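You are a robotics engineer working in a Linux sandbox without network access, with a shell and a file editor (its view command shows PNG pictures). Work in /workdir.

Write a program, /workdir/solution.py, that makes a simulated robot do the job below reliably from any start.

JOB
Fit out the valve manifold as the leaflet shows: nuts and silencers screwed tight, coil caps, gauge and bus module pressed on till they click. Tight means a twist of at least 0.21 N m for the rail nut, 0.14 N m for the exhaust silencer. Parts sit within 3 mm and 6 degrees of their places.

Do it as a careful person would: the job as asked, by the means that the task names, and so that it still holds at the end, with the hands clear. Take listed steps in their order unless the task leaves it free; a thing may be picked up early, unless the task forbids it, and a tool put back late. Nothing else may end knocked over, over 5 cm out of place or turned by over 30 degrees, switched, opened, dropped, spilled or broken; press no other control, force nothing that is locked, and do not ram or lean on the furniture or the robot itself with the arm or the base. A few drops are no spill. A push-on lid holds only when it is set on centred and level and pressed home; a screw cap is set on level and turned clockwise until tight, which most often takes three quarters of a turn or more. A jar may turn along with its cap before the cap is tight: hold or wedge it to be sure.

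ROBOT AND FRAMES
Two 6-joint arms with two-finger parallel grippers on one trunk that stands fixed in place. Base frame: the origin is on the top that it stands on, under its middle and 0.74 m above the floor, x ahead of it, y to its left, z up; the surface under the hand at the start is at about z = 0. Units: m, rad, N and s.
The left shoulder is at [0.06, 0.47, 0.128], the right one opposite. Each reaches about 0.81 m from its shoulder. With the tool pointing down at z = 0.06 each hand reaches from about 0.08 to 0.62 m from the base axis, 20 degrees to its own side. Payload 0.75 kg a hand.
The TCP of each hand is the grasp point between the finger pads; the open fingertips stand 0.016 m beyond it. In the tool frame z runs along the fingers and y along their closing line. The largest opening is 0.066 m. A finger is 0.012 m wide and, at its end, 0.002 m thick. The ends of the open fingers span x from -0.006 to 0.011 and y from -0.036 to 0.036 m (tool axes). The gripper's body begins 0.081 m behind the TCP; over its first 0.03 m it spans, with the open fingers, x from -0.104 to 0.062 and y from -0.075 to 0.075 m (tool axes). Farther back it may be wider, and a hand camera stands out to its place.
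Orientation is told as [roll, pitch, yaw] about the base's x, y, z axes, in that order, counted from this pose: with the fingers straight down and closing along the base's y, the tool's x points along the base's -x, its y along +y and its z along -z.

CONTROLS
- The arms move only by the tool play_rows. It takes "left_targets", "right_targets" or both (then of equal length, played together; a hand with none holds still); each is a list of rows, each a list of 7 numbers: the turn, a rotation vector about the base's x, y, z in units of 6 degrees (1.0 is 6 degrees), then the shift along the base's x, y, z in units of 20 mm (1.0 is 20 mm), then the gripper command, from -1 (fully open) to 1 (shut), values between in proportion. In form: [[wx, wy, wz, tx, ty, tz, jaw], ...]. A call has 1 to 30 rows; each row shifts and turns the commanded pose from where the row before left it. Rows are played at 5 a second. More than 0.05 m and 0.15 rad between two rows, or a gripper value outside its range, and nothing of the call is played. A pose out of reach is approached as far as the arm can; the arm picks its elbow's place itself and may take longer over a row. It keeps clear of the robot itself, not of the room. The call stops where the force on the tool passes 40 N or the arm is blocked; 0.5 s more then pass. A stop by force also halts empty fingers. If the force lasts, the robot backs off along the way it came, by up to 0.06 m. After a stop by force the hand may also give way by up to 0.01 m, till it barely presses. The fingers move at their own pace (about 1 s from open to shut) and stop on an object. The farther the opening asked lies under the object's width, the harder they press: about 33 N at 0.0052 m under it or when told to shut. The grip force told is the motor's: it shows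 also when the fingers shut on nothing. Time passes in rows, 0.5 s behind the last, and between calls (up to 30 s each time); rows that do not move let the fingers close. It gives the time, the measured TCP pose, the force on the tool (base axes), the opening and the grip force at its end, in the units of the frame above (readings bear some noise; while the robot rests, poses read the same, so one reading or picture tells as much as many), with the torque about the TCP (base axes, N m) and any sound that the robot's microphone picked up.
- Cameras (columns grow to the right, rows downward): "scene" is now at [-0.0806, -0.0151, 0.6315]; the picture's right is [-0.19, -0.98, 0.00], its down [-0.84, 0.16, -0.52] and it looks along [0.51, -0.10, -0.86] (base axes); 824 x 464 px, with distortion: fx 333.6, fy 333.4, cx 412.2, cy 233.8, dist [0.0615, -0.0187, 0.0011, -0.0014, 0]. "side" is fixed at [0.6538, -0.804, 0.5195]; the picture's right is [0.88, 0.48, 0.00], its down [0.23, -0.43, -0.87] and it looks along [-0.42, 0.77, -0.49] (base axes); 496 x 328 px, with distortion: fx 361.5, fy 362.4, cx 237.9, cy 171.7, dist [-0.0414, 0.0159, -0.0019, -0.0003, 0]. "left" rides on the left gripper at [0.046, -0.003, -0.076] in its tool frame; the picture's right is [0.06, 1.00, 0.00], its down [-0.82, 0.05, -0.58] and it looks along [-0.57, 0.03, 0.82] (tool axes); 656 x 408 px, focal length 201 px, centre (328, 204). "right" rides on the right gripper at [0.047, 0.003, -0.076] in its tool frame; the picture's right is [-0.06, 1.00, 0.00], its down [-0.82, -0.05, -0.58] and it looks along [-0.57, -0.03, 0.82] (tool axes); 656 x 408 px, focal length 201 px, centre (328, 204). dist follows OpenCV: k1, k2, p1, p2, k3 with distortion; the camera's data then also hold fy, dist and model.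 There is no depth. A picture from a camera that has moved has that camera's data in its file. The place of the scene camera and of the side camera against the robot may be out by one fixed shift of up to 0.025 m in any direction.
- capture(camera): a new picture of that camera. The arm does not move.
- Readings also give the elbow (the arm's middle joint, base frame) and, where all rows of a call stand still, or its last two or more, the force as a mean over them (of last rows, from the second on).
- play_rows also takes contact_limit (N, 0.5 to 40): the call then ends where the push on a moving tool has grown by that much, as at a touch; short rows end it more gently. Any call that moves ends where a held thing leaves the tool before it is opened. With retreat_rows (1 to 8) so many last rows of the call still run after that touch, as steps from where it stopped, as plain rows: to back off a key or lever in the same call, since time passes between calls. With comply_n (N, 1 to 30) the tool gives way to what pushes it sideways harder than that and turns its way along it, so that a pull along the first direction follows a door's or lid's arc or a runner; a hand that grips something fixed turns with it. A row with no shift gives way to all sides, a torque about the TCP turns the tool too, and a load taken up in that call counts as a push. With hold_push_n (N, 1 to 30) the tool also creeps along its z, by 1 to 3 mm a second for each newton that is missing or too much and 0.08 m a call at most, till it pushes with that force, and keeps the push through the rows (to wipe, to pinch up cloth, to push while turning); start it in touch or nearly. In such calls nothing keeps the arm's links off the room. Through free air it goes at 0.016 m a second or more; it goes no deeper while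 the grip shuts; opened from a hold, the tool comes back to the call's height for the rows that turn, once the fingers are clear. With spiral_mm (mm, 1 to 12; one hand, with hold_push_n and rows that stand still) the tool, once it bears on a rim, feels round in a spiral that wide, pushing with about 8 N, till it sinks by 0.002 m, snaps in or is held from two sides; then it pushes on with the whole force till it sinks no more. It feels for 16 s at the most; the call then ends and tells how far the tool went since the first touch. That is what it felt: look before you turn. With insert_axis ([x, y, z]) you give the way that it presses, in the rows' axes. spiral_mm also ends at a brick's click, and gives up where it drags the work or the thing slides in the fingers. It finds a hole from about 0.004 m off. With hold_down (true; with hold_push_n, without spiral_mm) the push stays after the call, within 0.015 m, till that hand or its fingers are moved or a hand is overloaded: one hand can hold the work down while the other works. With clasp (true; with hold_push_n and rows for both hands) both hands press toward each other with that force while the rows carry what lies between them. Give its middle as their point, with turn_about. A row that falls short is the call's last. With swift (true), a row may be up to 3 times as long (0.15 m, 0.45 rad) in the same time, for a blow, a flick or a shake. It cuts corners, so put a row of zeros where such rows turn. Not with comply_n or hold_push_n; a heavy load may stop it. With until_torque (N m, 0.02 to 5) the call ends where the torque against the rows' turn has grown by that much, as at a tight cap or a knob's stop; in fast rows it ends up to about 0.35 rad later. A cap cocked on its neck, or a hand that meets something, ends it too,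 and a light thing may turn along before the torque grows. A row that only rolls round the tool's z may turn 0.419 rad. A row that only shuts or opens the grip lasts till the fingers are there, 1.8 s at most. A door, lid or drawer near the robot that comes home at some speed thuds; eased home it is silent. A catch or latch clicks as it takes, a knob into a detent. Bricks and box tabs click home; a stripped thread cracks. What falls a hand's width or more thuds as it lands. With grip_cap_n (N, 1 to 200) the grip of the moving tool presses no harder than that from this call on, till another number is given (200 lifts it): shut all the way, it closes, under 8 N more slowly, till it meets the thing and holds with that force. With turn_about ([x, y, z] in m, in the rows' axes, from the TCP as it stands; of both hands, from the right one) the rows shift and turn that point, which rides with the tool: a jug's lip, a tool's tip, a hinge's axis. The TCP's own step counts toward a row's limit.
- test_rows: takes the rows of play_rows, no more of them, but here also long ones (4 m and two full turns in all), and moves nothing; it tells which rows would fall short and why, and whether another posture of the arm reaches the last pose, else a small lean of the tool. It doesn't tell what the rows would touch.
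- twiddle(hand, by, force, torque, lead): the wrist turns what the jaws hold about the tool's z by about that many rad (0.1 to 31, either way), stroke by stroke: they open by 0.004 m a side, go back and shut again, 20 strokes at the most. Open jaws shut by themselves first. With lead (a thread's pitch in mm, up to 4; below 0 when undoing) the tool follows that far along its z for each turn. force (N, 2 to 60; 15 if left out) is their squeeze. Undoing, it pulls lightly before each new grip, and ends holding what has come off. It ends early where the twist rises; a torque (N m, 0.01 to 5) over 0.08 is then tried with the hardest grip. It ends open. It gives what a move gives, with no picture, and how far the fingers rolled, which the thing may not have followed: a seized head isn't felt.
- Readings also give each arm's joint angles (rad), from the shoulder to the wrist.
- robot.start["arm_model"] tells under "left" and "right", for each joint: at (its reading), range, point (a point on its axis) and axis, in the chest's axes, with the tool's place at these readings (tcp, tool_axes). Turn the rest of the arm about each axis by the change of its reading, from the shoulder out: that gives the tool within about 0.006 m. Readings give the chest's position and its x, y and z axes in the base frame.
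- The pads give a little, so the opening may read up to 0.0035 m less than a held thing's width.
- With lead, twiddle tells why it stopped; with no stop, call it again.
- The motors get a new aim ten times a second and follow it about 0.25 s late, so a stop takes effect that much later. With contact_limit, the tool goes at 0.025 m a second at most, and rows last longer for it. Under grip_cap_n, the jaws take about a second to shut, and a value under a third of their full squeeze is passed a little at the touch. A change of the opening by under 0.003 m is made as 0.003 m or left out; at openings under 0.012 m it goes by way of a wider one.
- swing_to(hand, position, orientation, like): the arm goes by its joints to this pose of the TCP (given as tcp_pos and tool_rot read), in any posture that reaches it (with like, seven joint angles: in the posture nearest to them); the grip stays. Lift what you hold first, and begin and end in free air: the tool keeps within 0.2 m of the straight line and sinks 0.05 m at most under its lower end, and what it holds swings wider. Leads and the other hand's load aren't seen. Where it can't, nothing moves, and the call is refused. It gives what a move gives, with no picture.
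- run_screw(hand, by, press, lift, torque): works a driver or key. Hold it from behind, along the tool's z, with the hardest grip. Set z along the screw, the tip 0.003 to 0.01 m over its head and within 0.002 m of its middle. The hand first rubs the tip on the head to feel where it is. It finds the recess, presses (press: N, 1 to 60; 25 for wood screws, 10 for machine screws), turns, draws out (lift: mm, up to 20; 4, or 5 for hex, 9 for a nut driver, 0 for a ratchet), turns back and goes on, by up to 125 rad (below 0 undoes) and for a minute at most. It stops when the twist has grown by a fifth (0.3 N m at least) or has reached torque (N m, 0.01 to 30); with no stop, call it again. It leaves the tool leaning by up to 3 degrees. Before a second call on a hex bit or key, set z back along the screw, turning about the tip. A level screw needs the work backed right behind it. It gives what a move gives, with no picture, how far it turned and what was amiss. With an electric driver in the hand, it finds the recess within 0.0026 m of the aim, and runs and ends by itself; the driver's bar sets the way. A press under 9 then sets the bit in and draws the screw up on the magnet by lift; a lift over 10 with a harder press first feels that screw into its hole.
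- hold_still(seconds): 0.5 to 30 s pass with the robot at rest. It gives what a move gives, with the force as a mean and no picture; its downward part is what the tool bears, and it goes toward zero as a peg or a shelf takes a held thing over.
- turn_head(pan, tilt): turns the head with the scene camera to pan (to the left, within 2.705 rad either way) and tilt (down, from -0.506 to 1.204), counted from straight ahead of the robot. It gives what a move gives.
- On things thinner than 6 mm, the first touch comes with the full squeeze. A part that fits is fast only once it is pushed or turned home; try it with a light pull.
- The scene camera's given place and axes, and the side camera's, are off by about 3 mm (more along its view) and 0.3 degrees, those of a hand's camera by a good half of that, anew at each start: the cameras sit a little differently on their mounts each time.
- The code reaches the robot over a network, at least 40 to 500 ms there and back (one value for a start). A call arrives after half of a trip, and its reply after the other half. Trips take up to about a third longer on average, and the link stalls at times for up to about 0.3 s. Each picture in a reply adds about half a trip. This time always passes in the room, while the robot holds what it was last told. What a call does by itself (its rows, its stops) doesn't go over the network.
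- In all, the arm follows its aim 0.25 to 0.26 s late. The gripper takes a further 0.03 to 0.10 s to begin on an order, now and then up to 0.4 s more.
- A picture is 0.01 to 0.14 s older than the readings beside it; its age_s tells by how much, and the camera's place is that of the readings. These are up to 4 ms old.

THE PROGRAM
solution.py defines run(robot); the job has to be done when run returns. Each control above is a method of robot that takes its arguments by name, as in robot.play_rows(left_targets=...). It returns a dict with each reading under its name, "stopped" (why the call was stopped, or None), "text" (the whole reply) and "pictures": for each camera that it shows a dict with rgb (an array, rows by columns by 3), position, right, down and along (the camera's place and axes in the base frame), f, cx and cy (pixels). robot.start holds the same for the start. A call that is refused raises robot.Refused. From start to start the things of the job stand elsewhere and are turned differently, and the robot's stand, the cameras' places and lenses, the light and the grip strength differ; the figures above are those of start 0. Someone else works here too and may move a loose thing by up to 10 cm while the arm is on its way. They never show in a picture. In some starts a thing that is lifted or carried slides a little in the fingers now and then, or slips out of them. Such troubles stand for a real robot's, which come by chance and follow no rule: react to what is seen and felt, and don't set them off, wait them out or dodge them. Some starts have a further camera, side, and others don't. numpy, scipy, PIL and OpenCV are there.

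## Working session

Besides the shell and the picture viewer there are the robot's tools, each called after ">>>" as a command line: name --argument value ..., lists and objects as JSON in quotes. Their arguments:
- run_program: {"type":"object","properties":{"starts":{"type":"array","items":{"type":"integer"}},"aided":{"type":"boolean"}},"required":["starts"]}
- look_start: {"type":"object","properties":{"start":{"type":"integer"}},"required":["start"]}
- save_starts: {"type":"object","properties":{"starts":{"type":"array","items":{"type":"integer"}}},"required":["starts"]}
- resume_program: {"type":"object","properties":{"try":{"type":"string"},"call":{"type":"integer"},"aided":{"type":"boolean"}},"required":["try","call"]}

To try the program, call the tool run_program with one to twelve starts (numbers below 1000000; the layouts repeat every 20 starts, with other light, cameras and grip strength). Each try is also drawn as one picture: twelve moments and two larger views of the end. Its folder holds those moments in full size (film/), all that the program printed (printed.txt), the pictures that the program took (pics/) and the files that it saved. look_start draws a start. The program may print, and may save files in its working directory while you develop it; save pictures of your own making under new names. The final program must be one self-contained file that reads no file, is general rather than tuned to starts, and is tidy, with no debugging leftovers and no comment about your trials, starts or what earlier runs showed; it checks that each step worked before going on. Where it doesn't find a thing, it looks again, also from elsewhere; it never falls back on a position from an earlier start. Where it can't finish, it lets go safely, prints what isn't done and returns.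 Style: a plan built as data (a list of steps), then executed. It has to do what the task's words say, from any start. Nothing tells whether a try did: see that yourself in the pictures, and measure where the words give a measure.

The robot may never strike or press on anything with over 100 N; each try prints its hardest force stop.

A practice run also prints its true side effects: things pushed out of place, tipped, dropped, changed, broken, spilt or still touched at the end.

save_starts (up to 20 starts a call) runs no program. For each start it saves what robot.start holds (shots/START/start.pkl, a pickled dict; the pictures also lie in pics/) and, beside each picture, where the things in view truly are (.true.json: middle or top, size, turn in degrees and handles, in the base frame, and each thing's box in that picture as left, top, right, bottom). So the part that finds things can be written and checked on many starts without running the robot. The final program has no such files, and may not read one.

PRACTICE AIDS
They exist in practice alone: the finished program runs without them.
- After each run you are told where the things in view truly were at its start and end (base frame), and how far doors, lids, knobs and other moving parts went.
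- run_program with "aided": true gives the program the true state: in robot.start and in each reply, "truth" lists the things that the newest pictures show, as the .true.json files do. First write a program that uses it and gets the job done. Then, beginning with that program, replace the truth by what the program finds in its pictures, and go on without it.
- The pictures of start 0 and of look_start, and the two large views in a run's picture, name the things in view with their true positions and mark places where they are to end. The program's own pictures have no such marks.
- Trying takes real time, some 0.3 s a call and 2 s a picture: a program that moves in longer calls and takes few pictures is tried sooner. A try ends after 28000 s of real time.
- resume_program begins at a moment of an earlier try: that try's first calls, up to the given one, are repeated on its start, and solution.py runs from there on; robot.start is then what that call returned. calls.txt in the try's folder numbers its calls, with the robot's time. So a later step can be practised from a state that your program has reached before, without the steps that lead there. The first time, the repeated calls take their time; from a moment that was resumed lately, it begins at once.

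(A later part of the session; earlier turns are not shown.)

```bash
cd /workdir && cat src/d_*.py
```

```text
# ------------------------------------------------------------------------------------ pictures

def sample(image, uv):
    """The image's values at the places uv, an array of any shape that ends in (column, row)."""
    flat = np.nan_to_num(uv.reshape(-1, 2)).clip(-9, 9999).astype("f4")
    grid = np.resize(flat, (len(flat) // 256 + 1, 256, 2))
    values = cv2.remap(image, grid, None, cv2.INTER_LINEAR, borderMode=cv2.BORDER_REPLICATE)
    values = values.reshape(-1, *image.shape[2:])[:len(flat)]
    return values.reshape(*uv.shape[:-1], *image.shape[2:])


def camera_pose(data):
    axes = np.array([data["right"], data["down"], data["along"]]).T
    return pose(rot(rotvec(axes)), data["position"])


BLOOM = 0.35


class Picture:
    """One picture with its camera. A hand's camera also knows its fingers, which hide things.

    bloom is by how many pixels white spreads into black.
    """

    LOOKS = np.array(list(PALETTE.values()), "f4").reshape(-1, 2, 2, 3).transpose(1, 2, 3, 0)

    def __init__(self, data, camera=None, riders=(), placed=(), bloom=BLOOM):
        self.bloom = bloom
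        self.rgb = np.asarray(data["rgb"], "f4")
        self.size = np.array(self.rgb.shape[1::-1])
        self.focal = np.array([data["f"], data.get("fy", data["f"])])
        self.centre = np.array([data["cx"], data["cy"]]) - 0.5
        self.dist = np.array(data.get("dist", np.zeros(5)), float)
        self.pose = camera_pose(data) if camera is None else camera
        self.data = data  # DEV
        self.riders = list(riders)
        self.table = self.table_colour(placed)  # DEV
        self.smooth = cv2.GaussianBlur(self.rgb / self.table_colour(placed), (0, 0), 0.6)
        red, green, blue = cv2.split(np.log(self.smooth + 0.08))
        red, blue = red - green, blue - green
        damping = 1 / np.sqrt(1 + 2 * (red * red + blue * blue))
        self.tones = cv2.merge([red * damping, blue * damping, np.log(self.smooth.mean(2) + 0.08)])

    def table_colour(self, placed):
        """The colour of the bare table where it is well lit."""
        uv = np.mgrid[2:self.size[0]:6, 2:self.size[1]:6].reshape(2, -1).T
        pixels = sample(cv2.blur(self.rgb, (5, 5)), uv) + 1
        pale = (pixels.max(1) < 2.2 * pixels.min(1)) & (pixels[:, 1] > 60)
        near = pale & (np.abs(self.on_level(uv, 0)[:, :2] - [0.3, 0]) < [0.32, 0.54]).all(1)
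        bare = near & ~self.cover(placed, margin=12)[uv[:, 1], uv[:, 0]]
        pixels = pixels[next((mask for mask in (bare, near, pale) if mask.sum() > 80), ...)]
        return np.median(pixels[pixels[:, 1] >= np.median(pixels[:, 1])], axis=0)

    def project(self, points):
        """Pixels of points in the camera's frame."""
        xy = points[..., :2] / np.maximum(points[..., 2:], 1e-3)
        if self.dist.any():
            k1, k2, p1, p2, k3 = self.dist
            r2 = np.minimum((xy ** 2).sum(-1, keepdims=True), 3.5)
            radial = 1 + r2 * (k1 + r2 * (k2 + r2 * k3)) + 2 * (xy @ [[p2], [p1]])
            xy = xy * radial + r2 * [p2, p1]
        return xy * self.focal + self.centre

    def pixels(self, points):
        return self.project(apply(inverse(self.pose), points))

    def rays(self, uv):
        """Unit rays, in the camera's frame, through pixels."""
        xy = (np.reshape(uv, (-1, 2)) - self.centre) / self.focal
        if self.dist.any() and len(xy):
            xy = cv2.undistortPoints(xy[:, None], np.eye(3), self.dist)[:, 0]
        return unit(np.c_[xy, np.ones(len(xy))])

    def on_level(self, uv, height):
        """The points at a height that the pixels show."""
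        rays, eye = self.rays(uv) @ self.pose[:3, :3].T, self.pose[:3, 3]
        return eye + rays * ((height - eye[2]) / np.minimum(rays[:, 2:], -1e-3))

    def holds(self, uv, margin=3):
        return ((uv >= margin) & (uv < self.size - margin)).all(-1)

    def unlikeness(self, tones, colour):
        """How far tones, given as three arrays, are from the nearer of a colour's two looks."""
        usual, other = (sum(np.square((t - m[colour]) / s[colour]) for t, m, s in zip(tones, *look))
                        for look in self.LOOKS)
        return np.minimum(usual, other + 2)

    def likeness(self, tones, colour):
        """How well tones go with a colour, from 0 to 1."""
        return 1 / (1 + (self.unlikeness(np.moveaxis(tones, -1, 0), colour) / 12) ** 2)

    @cached_property
    def shares(self):
        """For each colour a map of how likely each pixel is to show it."""
        tones = cv2.split(self.tones)
        maps = np.array([1 / np.square(np.square(1 + self.unlikeness(tones, colour) / 8))
                         for colour in COLOUR.values()])
        return np.minimum(1.3 * maps / np.maximum(maps.max(0), 0.025), 1).astype("f2")

    def cover(self, placed, colours=PALETTE, margin=2):
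        """A mask of the pixels taken by those solids of the placed shapes that have the colours."""
        mask = np.zeros(self.size[::-1], "u1")
        wanted = [COLOUR[name] for name in colours]
        for shape, T in self.in_view(placed):
            for solid in shape.solids:
                corners = apply(T, solid.corners)
                if solid.colour in wanted and corners[:, 2].max() > 0.02:
                    uv = np.rint(self.project(corners)).clip(-30000, 30000).astype("i4")
                    cv2.fillConvexPoly(mask, cv2.convexHull(uv), 1)
        return cv2.dilate(mask, np.ones((2 * margin + 1,) * 2, "u1")) > 0

    def behind_or_before(self, shape, T, placed, slack=0.03):
        """Those placed shapes that may overlap a shape in the picture."""
        def cone(shape, T, slack=0.0):
            ray = apply(T, shape.middle) - self.pose[:3, 3]
            sine = (shape.radius + slack) / norm(ray)
            return unit(ray), np.arcsin(sine) if sine < 1 else np.pi

        axis, width = cone(shape, T, slack)
        return [other for other in placed for ray, spread in [cone(*other)]
                if np.arccos(np.clip(axis @ ray, -1, 1)) < width + spread]

    def in_view(self, placed):
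        """The (shape, pose) pairs in the camera's frame, followed by what rides with it."""
        to_camera = inverse(self.pose)
        return [(shape, to_camera @ T) for shape, T in placed] + self.riders


@dataclass
class Outline:
    """The visible edge points of some placed shapes.

    sides holds the colours due on either side of each, beyond tells which side is off the
    shape, and scale is the number of pixels to a millimetre.
    """
    owner: np.ndarray
    local: np.ndarray
    uv: np.ndarray
    normal: np.ndarray
    weight: np.ndarray
    sides: np.ndarray
    beyond: np.ndarray
    scale: np.ndarray


def outline(picture, placed, tracked, gap=1.3, most=2000):
    """The outline of those placed shapes whose indices are in tracked."""
    placed = picture.in_view(placed)
    owner, local, points, ends = [], [], [], []
    for k in tracked:
        shape, T = placed[k]
        edges = shape.edges[shape.edges_facing(inverse(T)[:3, 3])]
        owner.append(np.full(len(edges), k))
        local.append(edges[:, 0])
        points.append(apply(T, edges[:, 0]))
        ends.append(apply(T, edges[:, 0] + edges[:, 1]))
    owner, local, points, ends = map(np.concatenate, (owner, local, points, ends))
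    uv = picture.project(points)
    along = picture.project(ends) - uv
    keep = np.flatnonzero(picture.holds(uv) & (points[:, 2] > 0.02))
    keep = keep[::len(keep) // most + 1]
    owner, local, points, uv, along = (a[keep] for a in (owner, local, points, uv, along))
    normal = unit(along[:, ::-1] * [1, -1])
    probes = np.concatenate([uv, uv - gap * normal, uv + gap * normal])
    ranges, colour, face, hit = (a.reshape(3, len(uv), *a.shape[1:])
                                 for a in cast(placed, np.zeros(3), picture.rays(probes)))
    keep = ranges[0] > norm(points, axis=1) - 0.7 * MM
    keep &= (hit[1] == owner) | (hit[2] == owner)
    alike = colour[1] == colour[2]
    keep &= ~alike | (((face[1] * face[2]).sum(1) < 0.5) & (colour[1] != COLOUR["black"]))
    weight = np.minimum(norm(along, axis=1) / 3, 1.2) * np.where(alike, 0.4, 1.0)
    columns = (owner, local, uv, normal, weight, colour[1:].T, (hit[1:] != owner).T,
               picture.focal[0] * MM / points[:, 2])
    return Outline(*(column[keep] for column in columns))


def edge_candidates(picture, line, span, count=3):
    """The best edges across each outline point: their offsets, merits and steps in brightness."""
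    steps = np.arange(-span - 3, span + 3.01, 0.5)
    places = line.uv[:, None] + steps[:, None] * line.normal[:, None]
    aside = line.normal[:, None, ::-1] * [0.9, -0.9]
    profile = sum(sample(picture.smooth, places + k * aside) for k in (-1, 0, 1)) / 3
    change = profile[:, 3:] + profile[:, 2:-1] - profile[:, 1:-2] - profile[:, :-3]
    strength = norm(change, axis=2)
    tones = sample(picture.tones, places)
    likeness = [picture.likeness(tones, line.sides[:, k, None]) for k in (0, 1)]
    before, after = (np.maximum(likeness[k], 0.35 * line.beyond[:, k, None] * (1 - likeness[1 - k]))
                     for k in (0, 1))
    left, middle, right = strength[:, 3:-5], strength[:, 4:-4], strength[:, 5:-3]
    agreement = (np.maximum(before[:, :-11], before[:, 2:-9])
                 * np.maximum(after[:, 9:-2], after[:, 11:]))
    shade = profile.mean(2) + 0.03
    merit = middle ** 2 / (middle ** 2 + (0.045 + 0.1 * shade[:, 5:-6]) ** 2) * agreement
    merit *= (middle > left) & (middle >= right)
    vertex = 0.25 * (right - left) / np.maximum(2 * middle - left - right, 1e-6)
    offsets = steps[5:-6] + 0.25 + vertex.clip(-0.25, 0.25)
    contrast = (shade[:, 10:-1] - shade[:, 1:-10]) / (shade[:, 10:-1] + shade[:, 1:-10])
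    best = np.argsort(-merit, axis=1)[:, :count]
    return [np.take_along_axis(a, best, 1) for a in (offsets, merit, contrast)]


def leeway(degrees, millimetres):
    """A freedom to turn about and shift along x, y and z by so much."""
    spreads = np.r_[np.broadcast_to(degrees, 3) * DEG, np.broadcast_to(millimetres, 3) * MM]
    return np.diag(spreads)[:, spreads > 0]


@dataclass
class Sighting:
    """A shape to match to a picture.

    freedom is a 6 x n matrix whose columns are the twists, about the shape's middle, by which
    its pose is in doubt; None means that it stands still in the room. A carried shape moves
    with the camera. support and extent come out of the match: the share of its outline that was
    found, and how much outline was due.
    """
    shape: Shape
    pose: np.ndarray
    freedom: np.ndarray = None
    carried: bool = False
    trust: float = 1.0
    support: float = 0.0
    extent: float = 0.0
    doubt: np.ndarray = None


def match(picture, sightings, camera_freedom=None, pivot=None, spans=(7, 3, 2)):
    """Moves the camera and the sightings so that their outlines fall on the picture's edges.

    The camera's freedom is about pivot. Gives the covariance that is left of its twist.
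    """
    camera_freedom = np.zeros((6, 0)) if camera_freedom is None else camera_freedom
    pivot = picture.pose[:3, 3].copy() if pivot is None else pivot
    freedoms = [camera_freedom] + [np.zeros((6, 0)) if s.freedom is None else s.freedom
                                   for s in sightings]
    stops = np.cumsum([0] + [f.shape[1] for f in freedoms])
    slots = [slice(a, b) for a, b in zip(stops, stops[1:])]
    camera, starts = picture.pose.copy(), [s.pose.copy() for s in sightings]
    middles = [apply(s.pose, s.shape.middle) for s in sightings]
    tracked = [k for k, s in enumerate(sightings) if s.trust > 0]
    trust = np.array([s.trust for s in sightings])
    bloom, bloom_freedom = picture.bloom, 0.2 * (camera_freedom.size > 0)
    state = np.zeros(stops[-1] + 1)
    information = np.eye(len(state))

    def place():
        motion = nudge(camera_freedom @ state[slots[0]], pivot)
        picture.pose, picture.bloom = motion @ camera, bloom + bloom_freedom * state[-1]
        for s, start, middle, freedom, slot in zip(sightings, starts, middles, freedoms[1:],
                                                   slots[1:]):
            s.pose = nudge(freedom @ state[slot], middle) @ start if freedom.size else start
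            if s.carried:
                s.pose = motion @ s.pose

    def linearise(line):
        """How far each point now lies along its search line, and the slopes of that."""
        points = np.zeros_like(line.local)
        for k in tracked:
            points[line.owner == k] = apply(sightings[k].pose, line.local[line.owner == k])
        seen = apply(inverse(picture.pose), points)
        across = line.normal * picture.focal / seen[:, 2:]
        pull = np.c_[across, -(across * seen[:, :2]).sum(1) / seen[:, 2]] @ picture.pose[:3, :3].T
        slopes = np.zeros((len(points), len(state)))
        for k in tracked:
            rows = line.owner == k
            movers = [(1, middles[k], k + 1)] + [(-1, pivot, 0)] * (not sightings[k].carried)
            for sign, centre, index in movers:
                if freedoms[index].size:
                    lever = np.c_[np.cross(points[rows] - centre, pull[rows]), pull[rows]]
                    slopes[rows, slots[index]] = sign * lever @ freedoms[index]
        return ((picture.project(seen) - line.uv) * line.normal).sum(1), slopes

    for span in spans:
        line = outline(picture, [(s.shape, s.pose) for s in sightings], tracked)
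        if len(line.uv) < 3:
            found = np.zeros(len(line.uv))
            break
        offsets, merit, contrast = edge_candidates(picture, line, span)
        slack = np.hypot(1.0, 0.45 * line.scale)[:, None]
        for width in np.geomspace(span / 2, 0.55, 6 if span > 3 else 3):
            moved, slopes = linearise(line)
            gaps = offsets - moved[:, None] + picture.bloom * contrast
            shares = merit * np.exp(-0.5 * (gaps / width) ** 2)
            found = np.minimum(2.5 * (merit * (np.abs(gaps) < slack)).max(1), 1)
            total = shares.sum(1) + 1e-9
            slopes[:, -1] = -bloom_freedom * (shares * contrast).sum(1) / total
            weight = line.weight * trust[line.owner] * total / (total + 0.15) / width ** 2
            information = slopes.T @ (slopes * weight[:, None]) + np.eye(len(state))
            wanted = (shares * gaps).sum(1) / total
            state += np.linalg.solve(information, slopes.T @ (weight * wanted) - state)
            place()
    covariance = np.linalg.inv(information)
    doubts = [f @ covariance[slot, slot] @ f.T for f, slot in zip(freedoms, slots)]
    for k in tracked:
        weight = line.weight * (line.owner == k) * (line.sides[:, 0] != line.sides[:, 1])
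        sightings[k].extent = weight.sum()
        sightings[k].support = weight @ found / max(weight.sum(), 1e-9)
        sightings[k].doubt = doubts[k + 1]
    return doubts[0]


def best_turn(picture, placed, turns, gap):
    """Which of some turns of the camera best lays the first shape's colours on the picture.

    Looks gap pixels to either side of the outline. Gives the score, from 0 to 1, and the turn.
    """
    line = outline(picture, placed, [0], gap, most=260)
    keep = line.sides[:, 0] != line.sides[:, 1]
    if keep.sum() < 8:
        return 0.0, np.eye(3)
    score = line.weight[keep] / line.weight[keep].sum()
    for side, sign in enumerate((-1, 1)):
        rays = picture.rays(line.uv[keep] + sign * gap * line.normal[keep])
        uv = picture.project(rays.astype("f4") @ turns)
        column, row = np.rint(uv).clip(0, picture.size - 1).astype(int).transpose(2, 0, 1)
        share, other = (picture.shares[line.sides[keep, k], row, column] for k in (side, 1 - side))
        share = np.maximum(share, 0.7 * line.beyond[keep, side] * (1 - other))
        score = score * np.where(picture.holds(uv), share, 0.5)
    score = score.sum(1)
    return score.max(), turns[score.argmax()].astype(float)


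def turns_about(ray, step, count, rolls=(0,)):
    """A grid of turns that swing a ray aside by up to count steps, and roll about it."""
    axes = rot_between(UP, unit(ray)) * step
    steps = range(-count, count + 1)
    return np.array([rot(axes @ v) for v in itertools.product(steps, steps, rolls)], "f4")


def turn_to_fit(picture, placed, reach):
    """Turns a camera that may be far off, by up to reach, till the first shape roughly fits."""
    ray = apply(inverse(picture.pose), placed[0][1][:3, 3])
    for step, gap in ((reach / 7, 3.5), (reach / 20, 2.0)):
        _, turn = best_turn(picture, placed, turns_about(ray, step, 7, range(-4, 5, 2)), gap)
        picture.pose = picture.pose @ pose(rot(rotvec(turn)))


def scan(picture, shape, poses, others, reach, step):
    """Slides each of some poses, level, by up to reach; gives (score, pose) pairs, best first."""
    results, turns, aimed = [], None, None
    for T in poses:
        middle = apply(T, shape.middle)
        ray = apply(inverse(picture.pose), middle)
        if aimed is None or norm(ray - aimed) > 0.02:
            turns, aimed = turns_about(ray, step / norm(ray), round(reach / step)), ray
        gap = max(1.3, 0.8 * step * picture.focal[0] / norm(ray))
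        score, turn = best_turn(picture, [(shape, T)] + others, turns, gap)
        found = picture.on_level(picture.project(ray @ turn), middle[2])[0]
        results.append((score, shift(*(found - middle)) @ T))
    return sorted(results, key=lambda result: -result[0])
```

```bash
cd /workdir && cat src/e_*.py src/f_*.py
```

```text
# ---------------------------------------------------------------------------------------- arms

SHOULDERS = {"left": np.array([0.06, 0.47, 0.128]), "right": np.array([0.06, -0.47, 0.128])}
UPPER_ARM, FOREARM, HAND, BEND = 0.30585, 0.30002, 0.1997, 0.19596
WIDEST, FINGERTIP = 0.066, 0.0165


class Trouble(Exception):
    """Something didn't work out; the text says what."""


def forward(shoulder, q):
    """The tool's pose at the joint angles q."""
    swivel = rot_z(q[0])
    upper, fore = q[1] + BEND, q[1] + q[2]
    wrist = [UPPER_ARM * np.sin(upper) + FOREARM * np.sin(fore), 0,
             UPPER_ARM * np.cos(upper) + FOREARM * np.cos(fore)]
    R = swivel @ rot_y(fore) @ rot_z(q[3]) @ rot_y(q[4]) @ rot_z(q[5])
    return pose(R, shoulder + swivel @ wrist + HAND * R[:, 2])


def backward(shoulder, T):
    """The joint angles for a tool pose, or for an array of them; too far a pose gets a straight arm."""
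    wrist = T[..., :3, 3] - HAND * T[..., :3, 2] - shoulder
    x, y, z = np.moveaxis(wrist, -1, 0)
    cosine = (x * x + y * y + z * z - UPPER_ARM ** 2 - FOREARM ** 2) / (2 * UPPER_ARM * FOREARM)
    elbow, swivel = np.arccos(np.clip(cosine, -1, 1)), np.arctan2(y, x)
    upper = (np.arctan2(np.hypot(x, y), z)
             - np.arctan2(FOREARM * np.sin(elbow), UPPER_ARM + FOREARM * np.cos(elbow)))
    c1, s1, c2, s2 = (f(a)[..., None] for a in (swivel, upper + elbow) for f in (np.cos, np.sin))
    out, aside = c1 * T[..., 0, :3] + s1 * T[..., 1, :3], c1 * T[..., 1, :3] - s1 * T[..., 0, :3]
    under, ahead = c2 * out - s2 * T[..., 2, :3], s2 * out + c2 * T[..., 2, :3]
    return np.stack([swivel, upper - BEND, elbow + BEND, np.arctan2(aside[..., 2], under[..., 2]),
                     np.arccos(np.clip(ahead[..., 2], -1, 1)),
                     np.arctan2(ahead[..., 1], -ahead[..., 0])], -1)


def straight(A, B, step=0.03):
    """Poses from A to B in a line, a row apart."""
    twist = twist_between(A, B)
    count = int(max(norm(twist[3:]) / step, norm(twist[:3]) / 0.12)) + 1
    return [blend(A, B, (k + 1) / count) for k in range(count)]


class Arm:
    """One arm. Its methods take and give true tool poses, not those that the motors report.

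    errors holds what makes the two differ: the joints' offsets, the tilt and shift of the
    mounting, the links' bending, and the tilt and shift of the hand's camera.
    """

    ERROR_SPREADS = np.repeat([0.02, 0.06, 0.025, 0.04, 0.005, 0.002, 0.008, 0.003, 0.0015],
                              [3, 1, 1, 1, 3, 3, 4, 3, 3])
    STIFFNESS = np.array([43, 265, 227, 10.4, 37, 10.4])
    FRICTION = np.array([2.7, 7.5, 5.1, 3.3, 4.5, 3.8]) * 1e-3

    def __init__(self, robot, name):
        self.robot, self.name, self.shoulder = robot, name, SHOULDERS[name]
        self.errors = np.zeros(len(self.ERROR_SPREADS))
        self.clicks, self.bloom = 0, BLOOM
        self.read(robot.start)
        self.nominal_mount = inverse(self.reading) @ camera_pose(robot.start["pictures"][name])
        self.drag = np.zeros(6)
        self.aim = self.aim_for(self.joints)
        self.jaw = WIDEST
        self.load, self.hold, self.dropped = None, None, None
        self.elbow_room = 0.09

    def read(self, reply):
        roll, pitch, yaw = reply[f"{self.name}_tool_rot"]
        self.reading = pose(rot_z(yaw) @ rot_y(pitch) @ rot_x(roll) @ DOWNWARD,
                            reply[f"{self.name}_tcp_pos"])
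        self.joints = backward(self.shoulder, self.reading)
        self.opening = reply[f"{self.name}_opening"]
        self.force = np.array(reply[f"{self.name}_contact_force"])
        self.twist = reply[f"{self.name}_ft_torque"][2]
        heard = str(reply.get("heard"))
        self.clicks += heard.count("snap") + heard.count("click") - heard.count("pop")
        self.reply = reply

    @staticmethod
    def offsets(q, errors):
        upper, fore, hand = np.sin([q[1] + BEND, q[1] + q[2], q[1] + q[2] + q[4]])
        return errors[:6] + [0, errors[12] * upper + errors[13] * fore, errors[14] * fore,
                             0, errors[15] * hand, 0]

    def tool_at(self, q, errors):
        return (nudge(errors[6:12], self.shoulder)
                @ forward(self.shoulder, q + self.offsets(q, errors)))

    def mount_at(self, errors):
        return self.nominal_mount @ nudge(errors[16:], np.zeros(3))

    @property
    def tool(self):
        return self.tool_at(self.joints, self.errors)

    @property
    def mount(self):
        return self.mount_at(self.errors)

    def body(self):
        """The arm's shapes with their poses."""
        q = self.joints + self.errors[:6]
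        upper = pose(rot_z(q[0]) @ rot_y(q[1]), self.shoulder)
        fore = upper @ pose(rot_y(q[2]), UPPER_ARM * rot_y(BEND)[:, 2])
        return list(zip(LINKS, (upper, fore, self.tool))) + fingers(self.tool, self.opening)

    def joints_for(self, T):
        q = backward(self.shoulder, inverse(nudge(self.errors[6:12], self.shoulder)) @ T)
        return q - self.offsets(q - self.errors[:6], self.errors)

    def aim_for(self, q, push=0.0):
        """Where to aim so that the joints get to q against weight and friction, and push down.

        drag tells for each joint which way it is turning; push is in newtons.
        """
        upper, fore, hand = np.sin([q[1] + BEND, q[1] + q[2], q[1] + q[2] + q[4]])
        weight = 1e-3 * np.array([0, 27.7 * upper + 28.2 * fore + 4.7 * hand - 7,
                                  26.5 * fore + 3 * hand - 15.7,
                                  -12 * np.sin(q[3]) * np.sin(q[4]), 5.3 * hand, 0])
        lead = self.drag * (self.FRICTION + 0.36 * np.abs(weight)) - 0.64 * weight
        if push:
            *heights, here = (forward(self.shoulder, q + step)[2, 3] for step in 1e-4 * np.eye(7, 6))
            lead += push * (here - np.array(heights)) / 1e-4 / self.STIFFNESS
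        return forward(self.shoulder, q + lead)

    def row(self, twist=np.zeros(6)):
        return [*(twist / np.repeat([6 * DEG, 0.02], 3)).tolist(), float(1 - 2 * self.jaw / WIDEST)]

    def rows_to(self, aim):
        twist, self.aim = twist_between(self.aim, aim), aim
        count = int(max(norm(twist[:3]) / 0.148, norm(twist[3:]) / 0.049)) + 1
        return [self.row(twist / count)] * count

    def outcome(self, reply):
        """Takes in the reply to a move; tells whether the move ran to its end."""
        self.read(reply)
        trace(self)  # DEV
        short = "out of reach" in reply["text"]
        if short or "is now the measured one" in reply["text"]:
            self.aim = self.reading
        if self.load and ("left the tool" in reply["text"] or self.opening < 6 * MM):
            self.load, self.dropped = None, self.load
            raise Trouble(f"the {self.dropped.kind.name} slipped out of the fingers")
        return not (short or reply["stopped"])

    def play(self, rows, **options):
        key = f"{self.name}_targets"
        return all(self.outcome(self.robot.play_rows(**{key: rows[first:first + 30]}, **options))
                   for first in range(0, len(rows), 30))

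    def swing(self, aim):
        """Sets the aim outright, which also rids it of any drift; it has to be close by."""
        R = aim[:3, :3] @ DOWNWARD
        angles = np.arctan2([R[2, 1], -R[2, 0], R[1, 0]], [R[2, 2], norm(R[:2, 0]), R[0, 0]])
        try:
            reply = self.robot.swing_to(hand=self.name, position=aim[:3, 3].tolist(),
                                        orientation=angles.tolist(),
                                        like=list(self.reply[f"{self.name}_joint angles"]))
        except self.robot.Refused:
            return self.play(self.rows_to(aim) + [self.row()] * 3)
        self.aim = aim
        return self.outcome(reply)

    def follow(self, path, free=True, push=0.0):
        """Moves along a path of poses, which ends either in free air or against something."""
        aims, course = [], self.joints
        for q in map(self.joints_for, path):
            self.drag, course = np.clip(0.3 * self.drag + (q - course) / 2e-3, -1, 1), q
            aims.append(self.aim_for(q, push))
        rows = [row for aim in aims[:len(aims) - free] for row in self.rows_to(aim)]
        return self.play(rows) and self.swing(aims[-1]) if free else self.play(rows + [self.row()])

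    def move(self, T, step=0.03, **options):
        return self.follow(straight(self.tool, T, step), **options)

    def settle(self, T, within, tries=3):
        """Moves to a pose till the tool is that near to it; tells whether it got there."""
        for left in range(tries, -1, -1):
            miss = twist_between(self.tool, T)
            if max(norm(miss[3:5]), abs(miss[5]) / 2, norm(miss[:3]) * 0.04) < within:
                return True
            if not left or not self.move(T, 0.01):
                return False

    def strain(self, T):
        """How awkward a tool pose, or each of an array, is for the arm; over 1 is out of bounds."""
        swivel, shoulder, elbow, _, wrist, roll = np.moveaxis(backward(self.shoulder, T), -1, 0)
        outward = -np.sin(swivel) * np.sign(self.shoulder[1])
        radius = norm(T[..., :2, 3] - HAND * T[..., :2, 2] - self.shoulder[:2], axis=-1)
        nearness = [(0.75 - elbow) / 0.3, (0.25 - radius) / 0.06, (wrist - 1.95) / 0.17,
                    (0.6 - wrist) / 0.3, (np.abs(roll) - 2.6) / 0.22,
                    1 + (-0.3 * np.sin(shoulder) * outward - self.elbow_room) / 0.04,
                    (np.abs(swivel) - 1.9) / 0.4]
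        return np.maximum(np.max(nearness, axis=0), 0)

    def eased(self, T):
        """The pose, leant toward or away from the shoulder as far as it takes to reach it well."""
        axis = unit(np.cross(UP, T[:3, 3] - self.shoulder))
        angles = np.arange(-50, 51, 2) * DEG
        poses = np.array([pose(rot(axis * a) @ T[:3, :3], T[:3, 3]) for a in angles])
        return poses[np.argmin(np.maximum(self.strain(poses), 0.9) + 0.3 * np.abs(angles))]

    def viewpoint(self, target, distance, roll, tilt=(0, 0)):
        """A tool pose from which the camera sees a target clear of the fingers."""
        swivel = np.arctan2(*(target - self.shoulder)[1::-1])
        R = rot_z(swivel) @ rot([tilt[1], -tilt[0], 0]) @ DOWNWARD @ rot_z(roll)
        return pose(R, target - R @ (distance * rot_y(-14 * DEG)[:, 2] + self.mount[:3, 3]))

    def sweep(self, A, B, inset=0.0):
        """Poses from A to B with every joint turning evenly, drawn in by inset, and not dipping."""
        a, b = backward(self.shoulder, A), backward(self.shoulder, B)
        path = [A]
        for share in np.linspace(0, 1, 161):
            T = forward(self.shoulder, a + share * (b - a))
            T[:2, 3] -= inset * np.sin(np.pi * share) * unit(T[:2, 3] - self.shoulder[:2])
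            T[2, 3] = max(T[2, 3], min(A[2, 3], B[2, 3]))
            twist = twist_between(path[-1], T)
            if norm(twist[:3]) > 0.115 or norm(twist[3:]) > 0.036:
                path.append(T)
        return path[1:] + [B]

    def route(self, start, goal, height, inset=0.0):
        """A path that rises to a height, crosses over and comes down."""
        over = [T if T[2, 3] >= height else self.eased(shift(z=height - T[2, 3]) @ T)
                for T in (start, goal)]
        return straight(start, over[0]) + self.sweep(*over, inset) + straight(over[1], goal)

    def roll(self, angle, step=0.4, **options):
        """Rolls the tool about its own axis."""
        count, twist = int(abs(angle) / step) + 1, np.r_[self.aim[:3, 2] * angle, 0, 0, 0]
        self.aim = nudge(twist, self.aim[:3, 3]) @ self.aim
        self.drag[5] = np.sign(angle)
        return self.play([self.row(twist / count)] * count, **options)

    def relax(self):
        """Takes all push off the tool where it is."""
        self.drag[:] = 0
        self.swing(self.aim_for(self.joints))

    def set_jaw(self, opening):
        if abs(min(opening, WIDEST) - self.jaw) > MM:
            self.jaw = min(opening, WIDEST)
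            self.play([self.row()])

    def picture(self, placed):
        data = self.robot.capture(camera=self.name)["pictures"][self.name]
        own = fingers(inverse(self.mount), self.opening)
        return Picture(data, self.tool @ self.mount, own, placed, self.bloom)


class Calibration:
    """Fits the arms' errors and the manifold's place to the views that the hands had of it."""

    PLACE_FREEDOM = np.diag([0, 0, 0.3 * DEG, 0.012, 0.012, 0.002])[:, 2:]
    SCATTER = np.diag([0.05 * DEG] * 3 + [0.2 * MM] * 3) ** 2

    def __init__(self, arms, rough):
        self.arms, self.rough, self.manifold = arms, rough, rough
        self.size = len(Arm.ERROR_SPREADS)
        self.state = np.zeros(2 * self.size + self.PLACE_FREEDOM.shape[1])
        self.covariance = np.eye(len(self.state))
        self.views = []

    def slots(self, arm):
        first = self.arms.index(arm) * self.size
        return np.r_[first:first + self.size, 2 * self.size:len(self.state)]

    def place(self, values):
        return nudge(self.PLACE_FREEDOM @ values, self.rough[:3, 3]) @ self.rough

    def expected(self, arm, q, values):
        """The pose against the manifold of a frame that rides with the camera, near the TCP."""
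        errors = values[:self.size] * Arm.ERROR_SPREADS
        return (inverse(self.place(values[self.size:])) @ arm.tool_at(q, errors)
                @ arm.mount_at(errors) @ inverse(arm.nominal_mount))

    def linearised(self, arm, q):
        values = self.state[self.slots(arm)]
        T = self.expected(arm, q, values)
        slopes = [twist_between(T, self.expected(arm, q, values + step)) / 1e-3
                  for step in np.eye(len(values)) * 1e-3]
        return values, T, np.array(slopes).T

    def freedom(self, arm):
        """The twists about the TCP by which the arm's camera is now in doubt."""
        slopes = np.kron(np.eye(2), self.manifold[:3, :3]) @ self.linearised(arm, arm.joints)[2]
        covariance = self.covariance[np.ix_(self.slots(arm), self.slots(arm))]
        return np.linalg.cholesky(4 * slopes @ covariance @ slopes.T + 12 * self.SCATTER)

    def add(self, arm, camera, doubt):
        """Takes in that the arm's camera was seen to be at a pose, with a covariance."""
        turn = np.kron(np.eye(2), self.manifold[:3, :3])
        seen = inverse(self.manifold) @ camera @ inverse(arm.nominal_mount)
        weight = np.linalg.inv(2 * turn.T @ doubt @ turn + self.SCATTER)
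        self.views.append([arm, arm.joints, seen, weight, self.linearised(arm, arm.joints)])
        for _ in range(3):
            self.refit()
        self.manifold = self.place(self.state[2 * self.size:])
        for each in self.arms:
            each.errors = self.state[self.slots(each)][:self.size] * Arm.ERROR_SPREADS

    def refit(self):
        information, gradient = np.eye(len(self.state)), -self.state
        for view in self.views:
            arm, q, seen, weight, (values, _, _) = view
            slots = self.slots(arm)
            if norm(self.state[slots] - values) > 0.5:
                view[-1] = self.linearised(arm, q)
            values, expected, slopes = view[-1]
            miss = twist_between(expected, seen) - slopes @ (self.state[slots] - values)
            if view is not self.views[-1]:
                weight = weight / (1 + miss @ weight @ miss / 25)
            information[np.ix_(slots, slots)] += slopes.T @ weight @ slopes
            gradient[slots] += slopes.T @ weight @ miss
        self.covariance = np.linalg.inv(information)
        self.state = self.state + self.covariance @ gradient


# ------------------------------------------------------------------------------------ searching

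NO_TURN = np.eye(3, dtype="f4")[None]
CELL = 2.5 * MM
LOOKALIKES = {"black": ("black", "slate"), "metal": ("metal", "slate", "white", "black"),
              "brass": ("brass", "yellow"), "yellow": ("brass", "yellow")}


def find_manifold(picture):
    """The manifold's pose in a picture of the whole table, or None."""
    poses = [pose(rot_z(-90 * DEG), (x, y, 0))
             for x in np.arange(0.2, 0.5, 0.08) for y in np.arange(-0.24, 0.25, 0.08)]
    rough = scan(picture, MANIFOLD, poses, [], 0.044, 0.004)[:3]
    poses = [T @ pose(rot_z(angle * DEG)) for _, T in rough for angle in range(-6, 7, 2)]
    best = scan(picture, MANIFOLD, poses, [], 0.01, 0.002)[0][1]
    sighting = Sighting(MANIFOLD, best, leeway((0, 0, 2), (10, 10, 0)))
    match(picture, [sighting], leeway(0.3, 6), spans=(3, 2))
    return sighting.pose if sighting.support > 0.6 else None


def find_leaflet(picture, manifold):
    """The pose of the leaflet, which stands behind the manifold."""
    poses = [manifold @ pose(rot_z(angle * DEG), (x, 0.235, 0))
             for x in np.arange(-0.24, 0.25, 0.06) for angle in (-6, -2, 2, 6)]
    best = scan(picture, LEAFLET, poses, [], 0.04, 0.005)[0][1]
    sighting = Sighting(LEAFLET, best, leeway((0, 0, 3), (8, 8, 0)))
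    match(picture, [sighting], spans=(4, 2))
    return sighting.pose


def exposure(picture, shape, T, others):
    """The share of a shape that lies in the picture with nothing before it."""
    points = apply(inverse(picture.pose) @ T, shape.edges[::4, 0])
    ranges = cast(picture.in_view(others + [(shape, T)]), np.zeros(3), unit(points))
    free = (ranges[3] == len(others)) | (ranges[0] > norm(points, axis=1) - MM)
    return np.mean(free & picture.holds(picture.project(points)) & (points[:, 2] > 0.02))


def refine(picture, shape, T, others, freedom):
    """Matches one shape to a picture; gives how well it fits, from 0 to 1, and its pose."""
    sighting = Sighting(shape, T, freedom)
    match(picture, [sighting] + [Sighting(*other, trust=0) for other in others], spans=(4, 2))
    gap = np.hypot(1.5, picture.focal[0] * 1.2 * MM / norm(T[:3, 3] - picture.pose[:3, 3]))
    colours, _ = best_turn(picture, [(shape, sighting.pose)] + others, NO_TURN, gap)
    shown = sighting.extent / (sighting.extent + 1.5)
    return shown * np.sqrt(colours * sighting.support), sighting.pose


ON_LEVEL = leeway((0.3, 0.3, 8), (5, 5, 0.4))


def spun(T, shape, angle):
    """A pose turned about the upright through its shape's middle."""
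    return nudge(np.r_[UP * angle, 0, 0, 0], apply(T, shape.middle)) @ T


def best_fit(picture, shape, poses, others, reach):
    """The best fit of a shape that lies within reach of one of some rough poses."""
    others = picture.behind_or_before(shape, poses[0], others)
    fine = 2.5 * MM / shape.radius
    fits = []
    for _, rough in scan(picture, shape, poses, others, reach, 3 * MM)[:2]:
        nearby = [spun(rough, shape, k * fine) for k in (0, -1, 1)]
        T = scan(picture, shape, nearby, others, 4.5 * MM, 1.5 * MM)[0][1]
        fits.append(refine(picture, shape, T, others, ON_LEVEL))
    return max(fits, key=lambda fit: fit[0])


def patches(picture, kind, manifold, placed):
    """Yields places on the table that show a kind's colour for no known reason, clearest first.

    Each comes as a pose; for the rail it also tells the direction.
    """
    leaflet = [pair for pair in placed if pair[0] is LEAFLET]
    alike = LOOKALIKES.get(kind.colour, [kind.colour])
    known = picture.cover(placed, alike) | picture.cover(leaflet)
    odd = ((picture.shares[COLOUR[kind.colour]] > 0.8) & ~known).astype("f4")
    x, y = np.meshgrid(np.arange(-0.64, 0.64, CELL), np.arange(-0.40, 0.38, CELL))
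    ground = np.stack([x, y, DECK * MM * ((np.abs(x) < 0.145) & (np.abs(y) < 0.073))], -1)
    seen = apply(inverse(picture.pose) @ manifold, ground * [1, 1, 0] + kind.shape.middle * UP)
    uv = picture.project(seen)
    plan = sample(odd, uv) * picture.holds(uv) * (seen[..., 2] > 0.02)
    size = max(3, round(0.8 * (kind.shape.high - kind.shape.low)[:2].min() / CELL))
    if kind is RAIL:
        angles = np.arange(0, 180, 3) * DEG
        along, across = np.meshgrid(*[np.arange(-54, 55)] * 2)
        bars = [(np.abs(across * np.cos(a) - along * np.sin(a)) < 3) & (np.hypot(along, across) < 54)
                for a in angles]
        layers = (cv2.filter2D(plan, -1, bar.astype("f4") / bar.sum()) for bar in bars)
    else:
        angles, layers = [0], [cv2.blur(plan, (size, size)) - 0.8 * cv2.blur(plan, (33, 33))]
    density, direction = np.zeros_like(plan), np.zeros_like(plan)
    for angle, layer in zip(angles, layers):
        direction[layer > density], density = angle, np.maximum(density, layer)
    density = cv2.GaussianBlur(density, (0, 0), 1.5)
    for _ in range(3 * kind.count + 6):
        row, column = np.unravel_index(density.argmax(), density.shape)
        if density[row, column] < 0.16:
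            return
        cv2.circle(density, (int(column), int(row)), 9, 0, -1)
        yield manifold @ pose(rot_z(direction[row, column]), ground[row, column] * [1, 1, 0])


def identify(picture, kind, spot, others, fallen):
    """The best fit of a kind of part at a spot, either upright or fallen over."""
    if kind is RAIL:
        steps = [pose(rot_z(angle * DEG)) @ shift(x)
                 for x in (0, -0.04, 0.04, -0.08, 0.08) for angle in (0, -2.5, 2.5)]
    else:
        steps = [pose(rot_z(angle * DEG)) for angle in range(0, 360 // (1 if fallen else kind.folds), 15)]
    rests = kind.rests[1:] if fallen else kind.rests[:1]
    poses = [spot @ step @ rest for rest in rests for step in steps]
    return best_fit(picture, kind.shape, poses, others, 0.03 if kind is GAUGE else 0.021)
```

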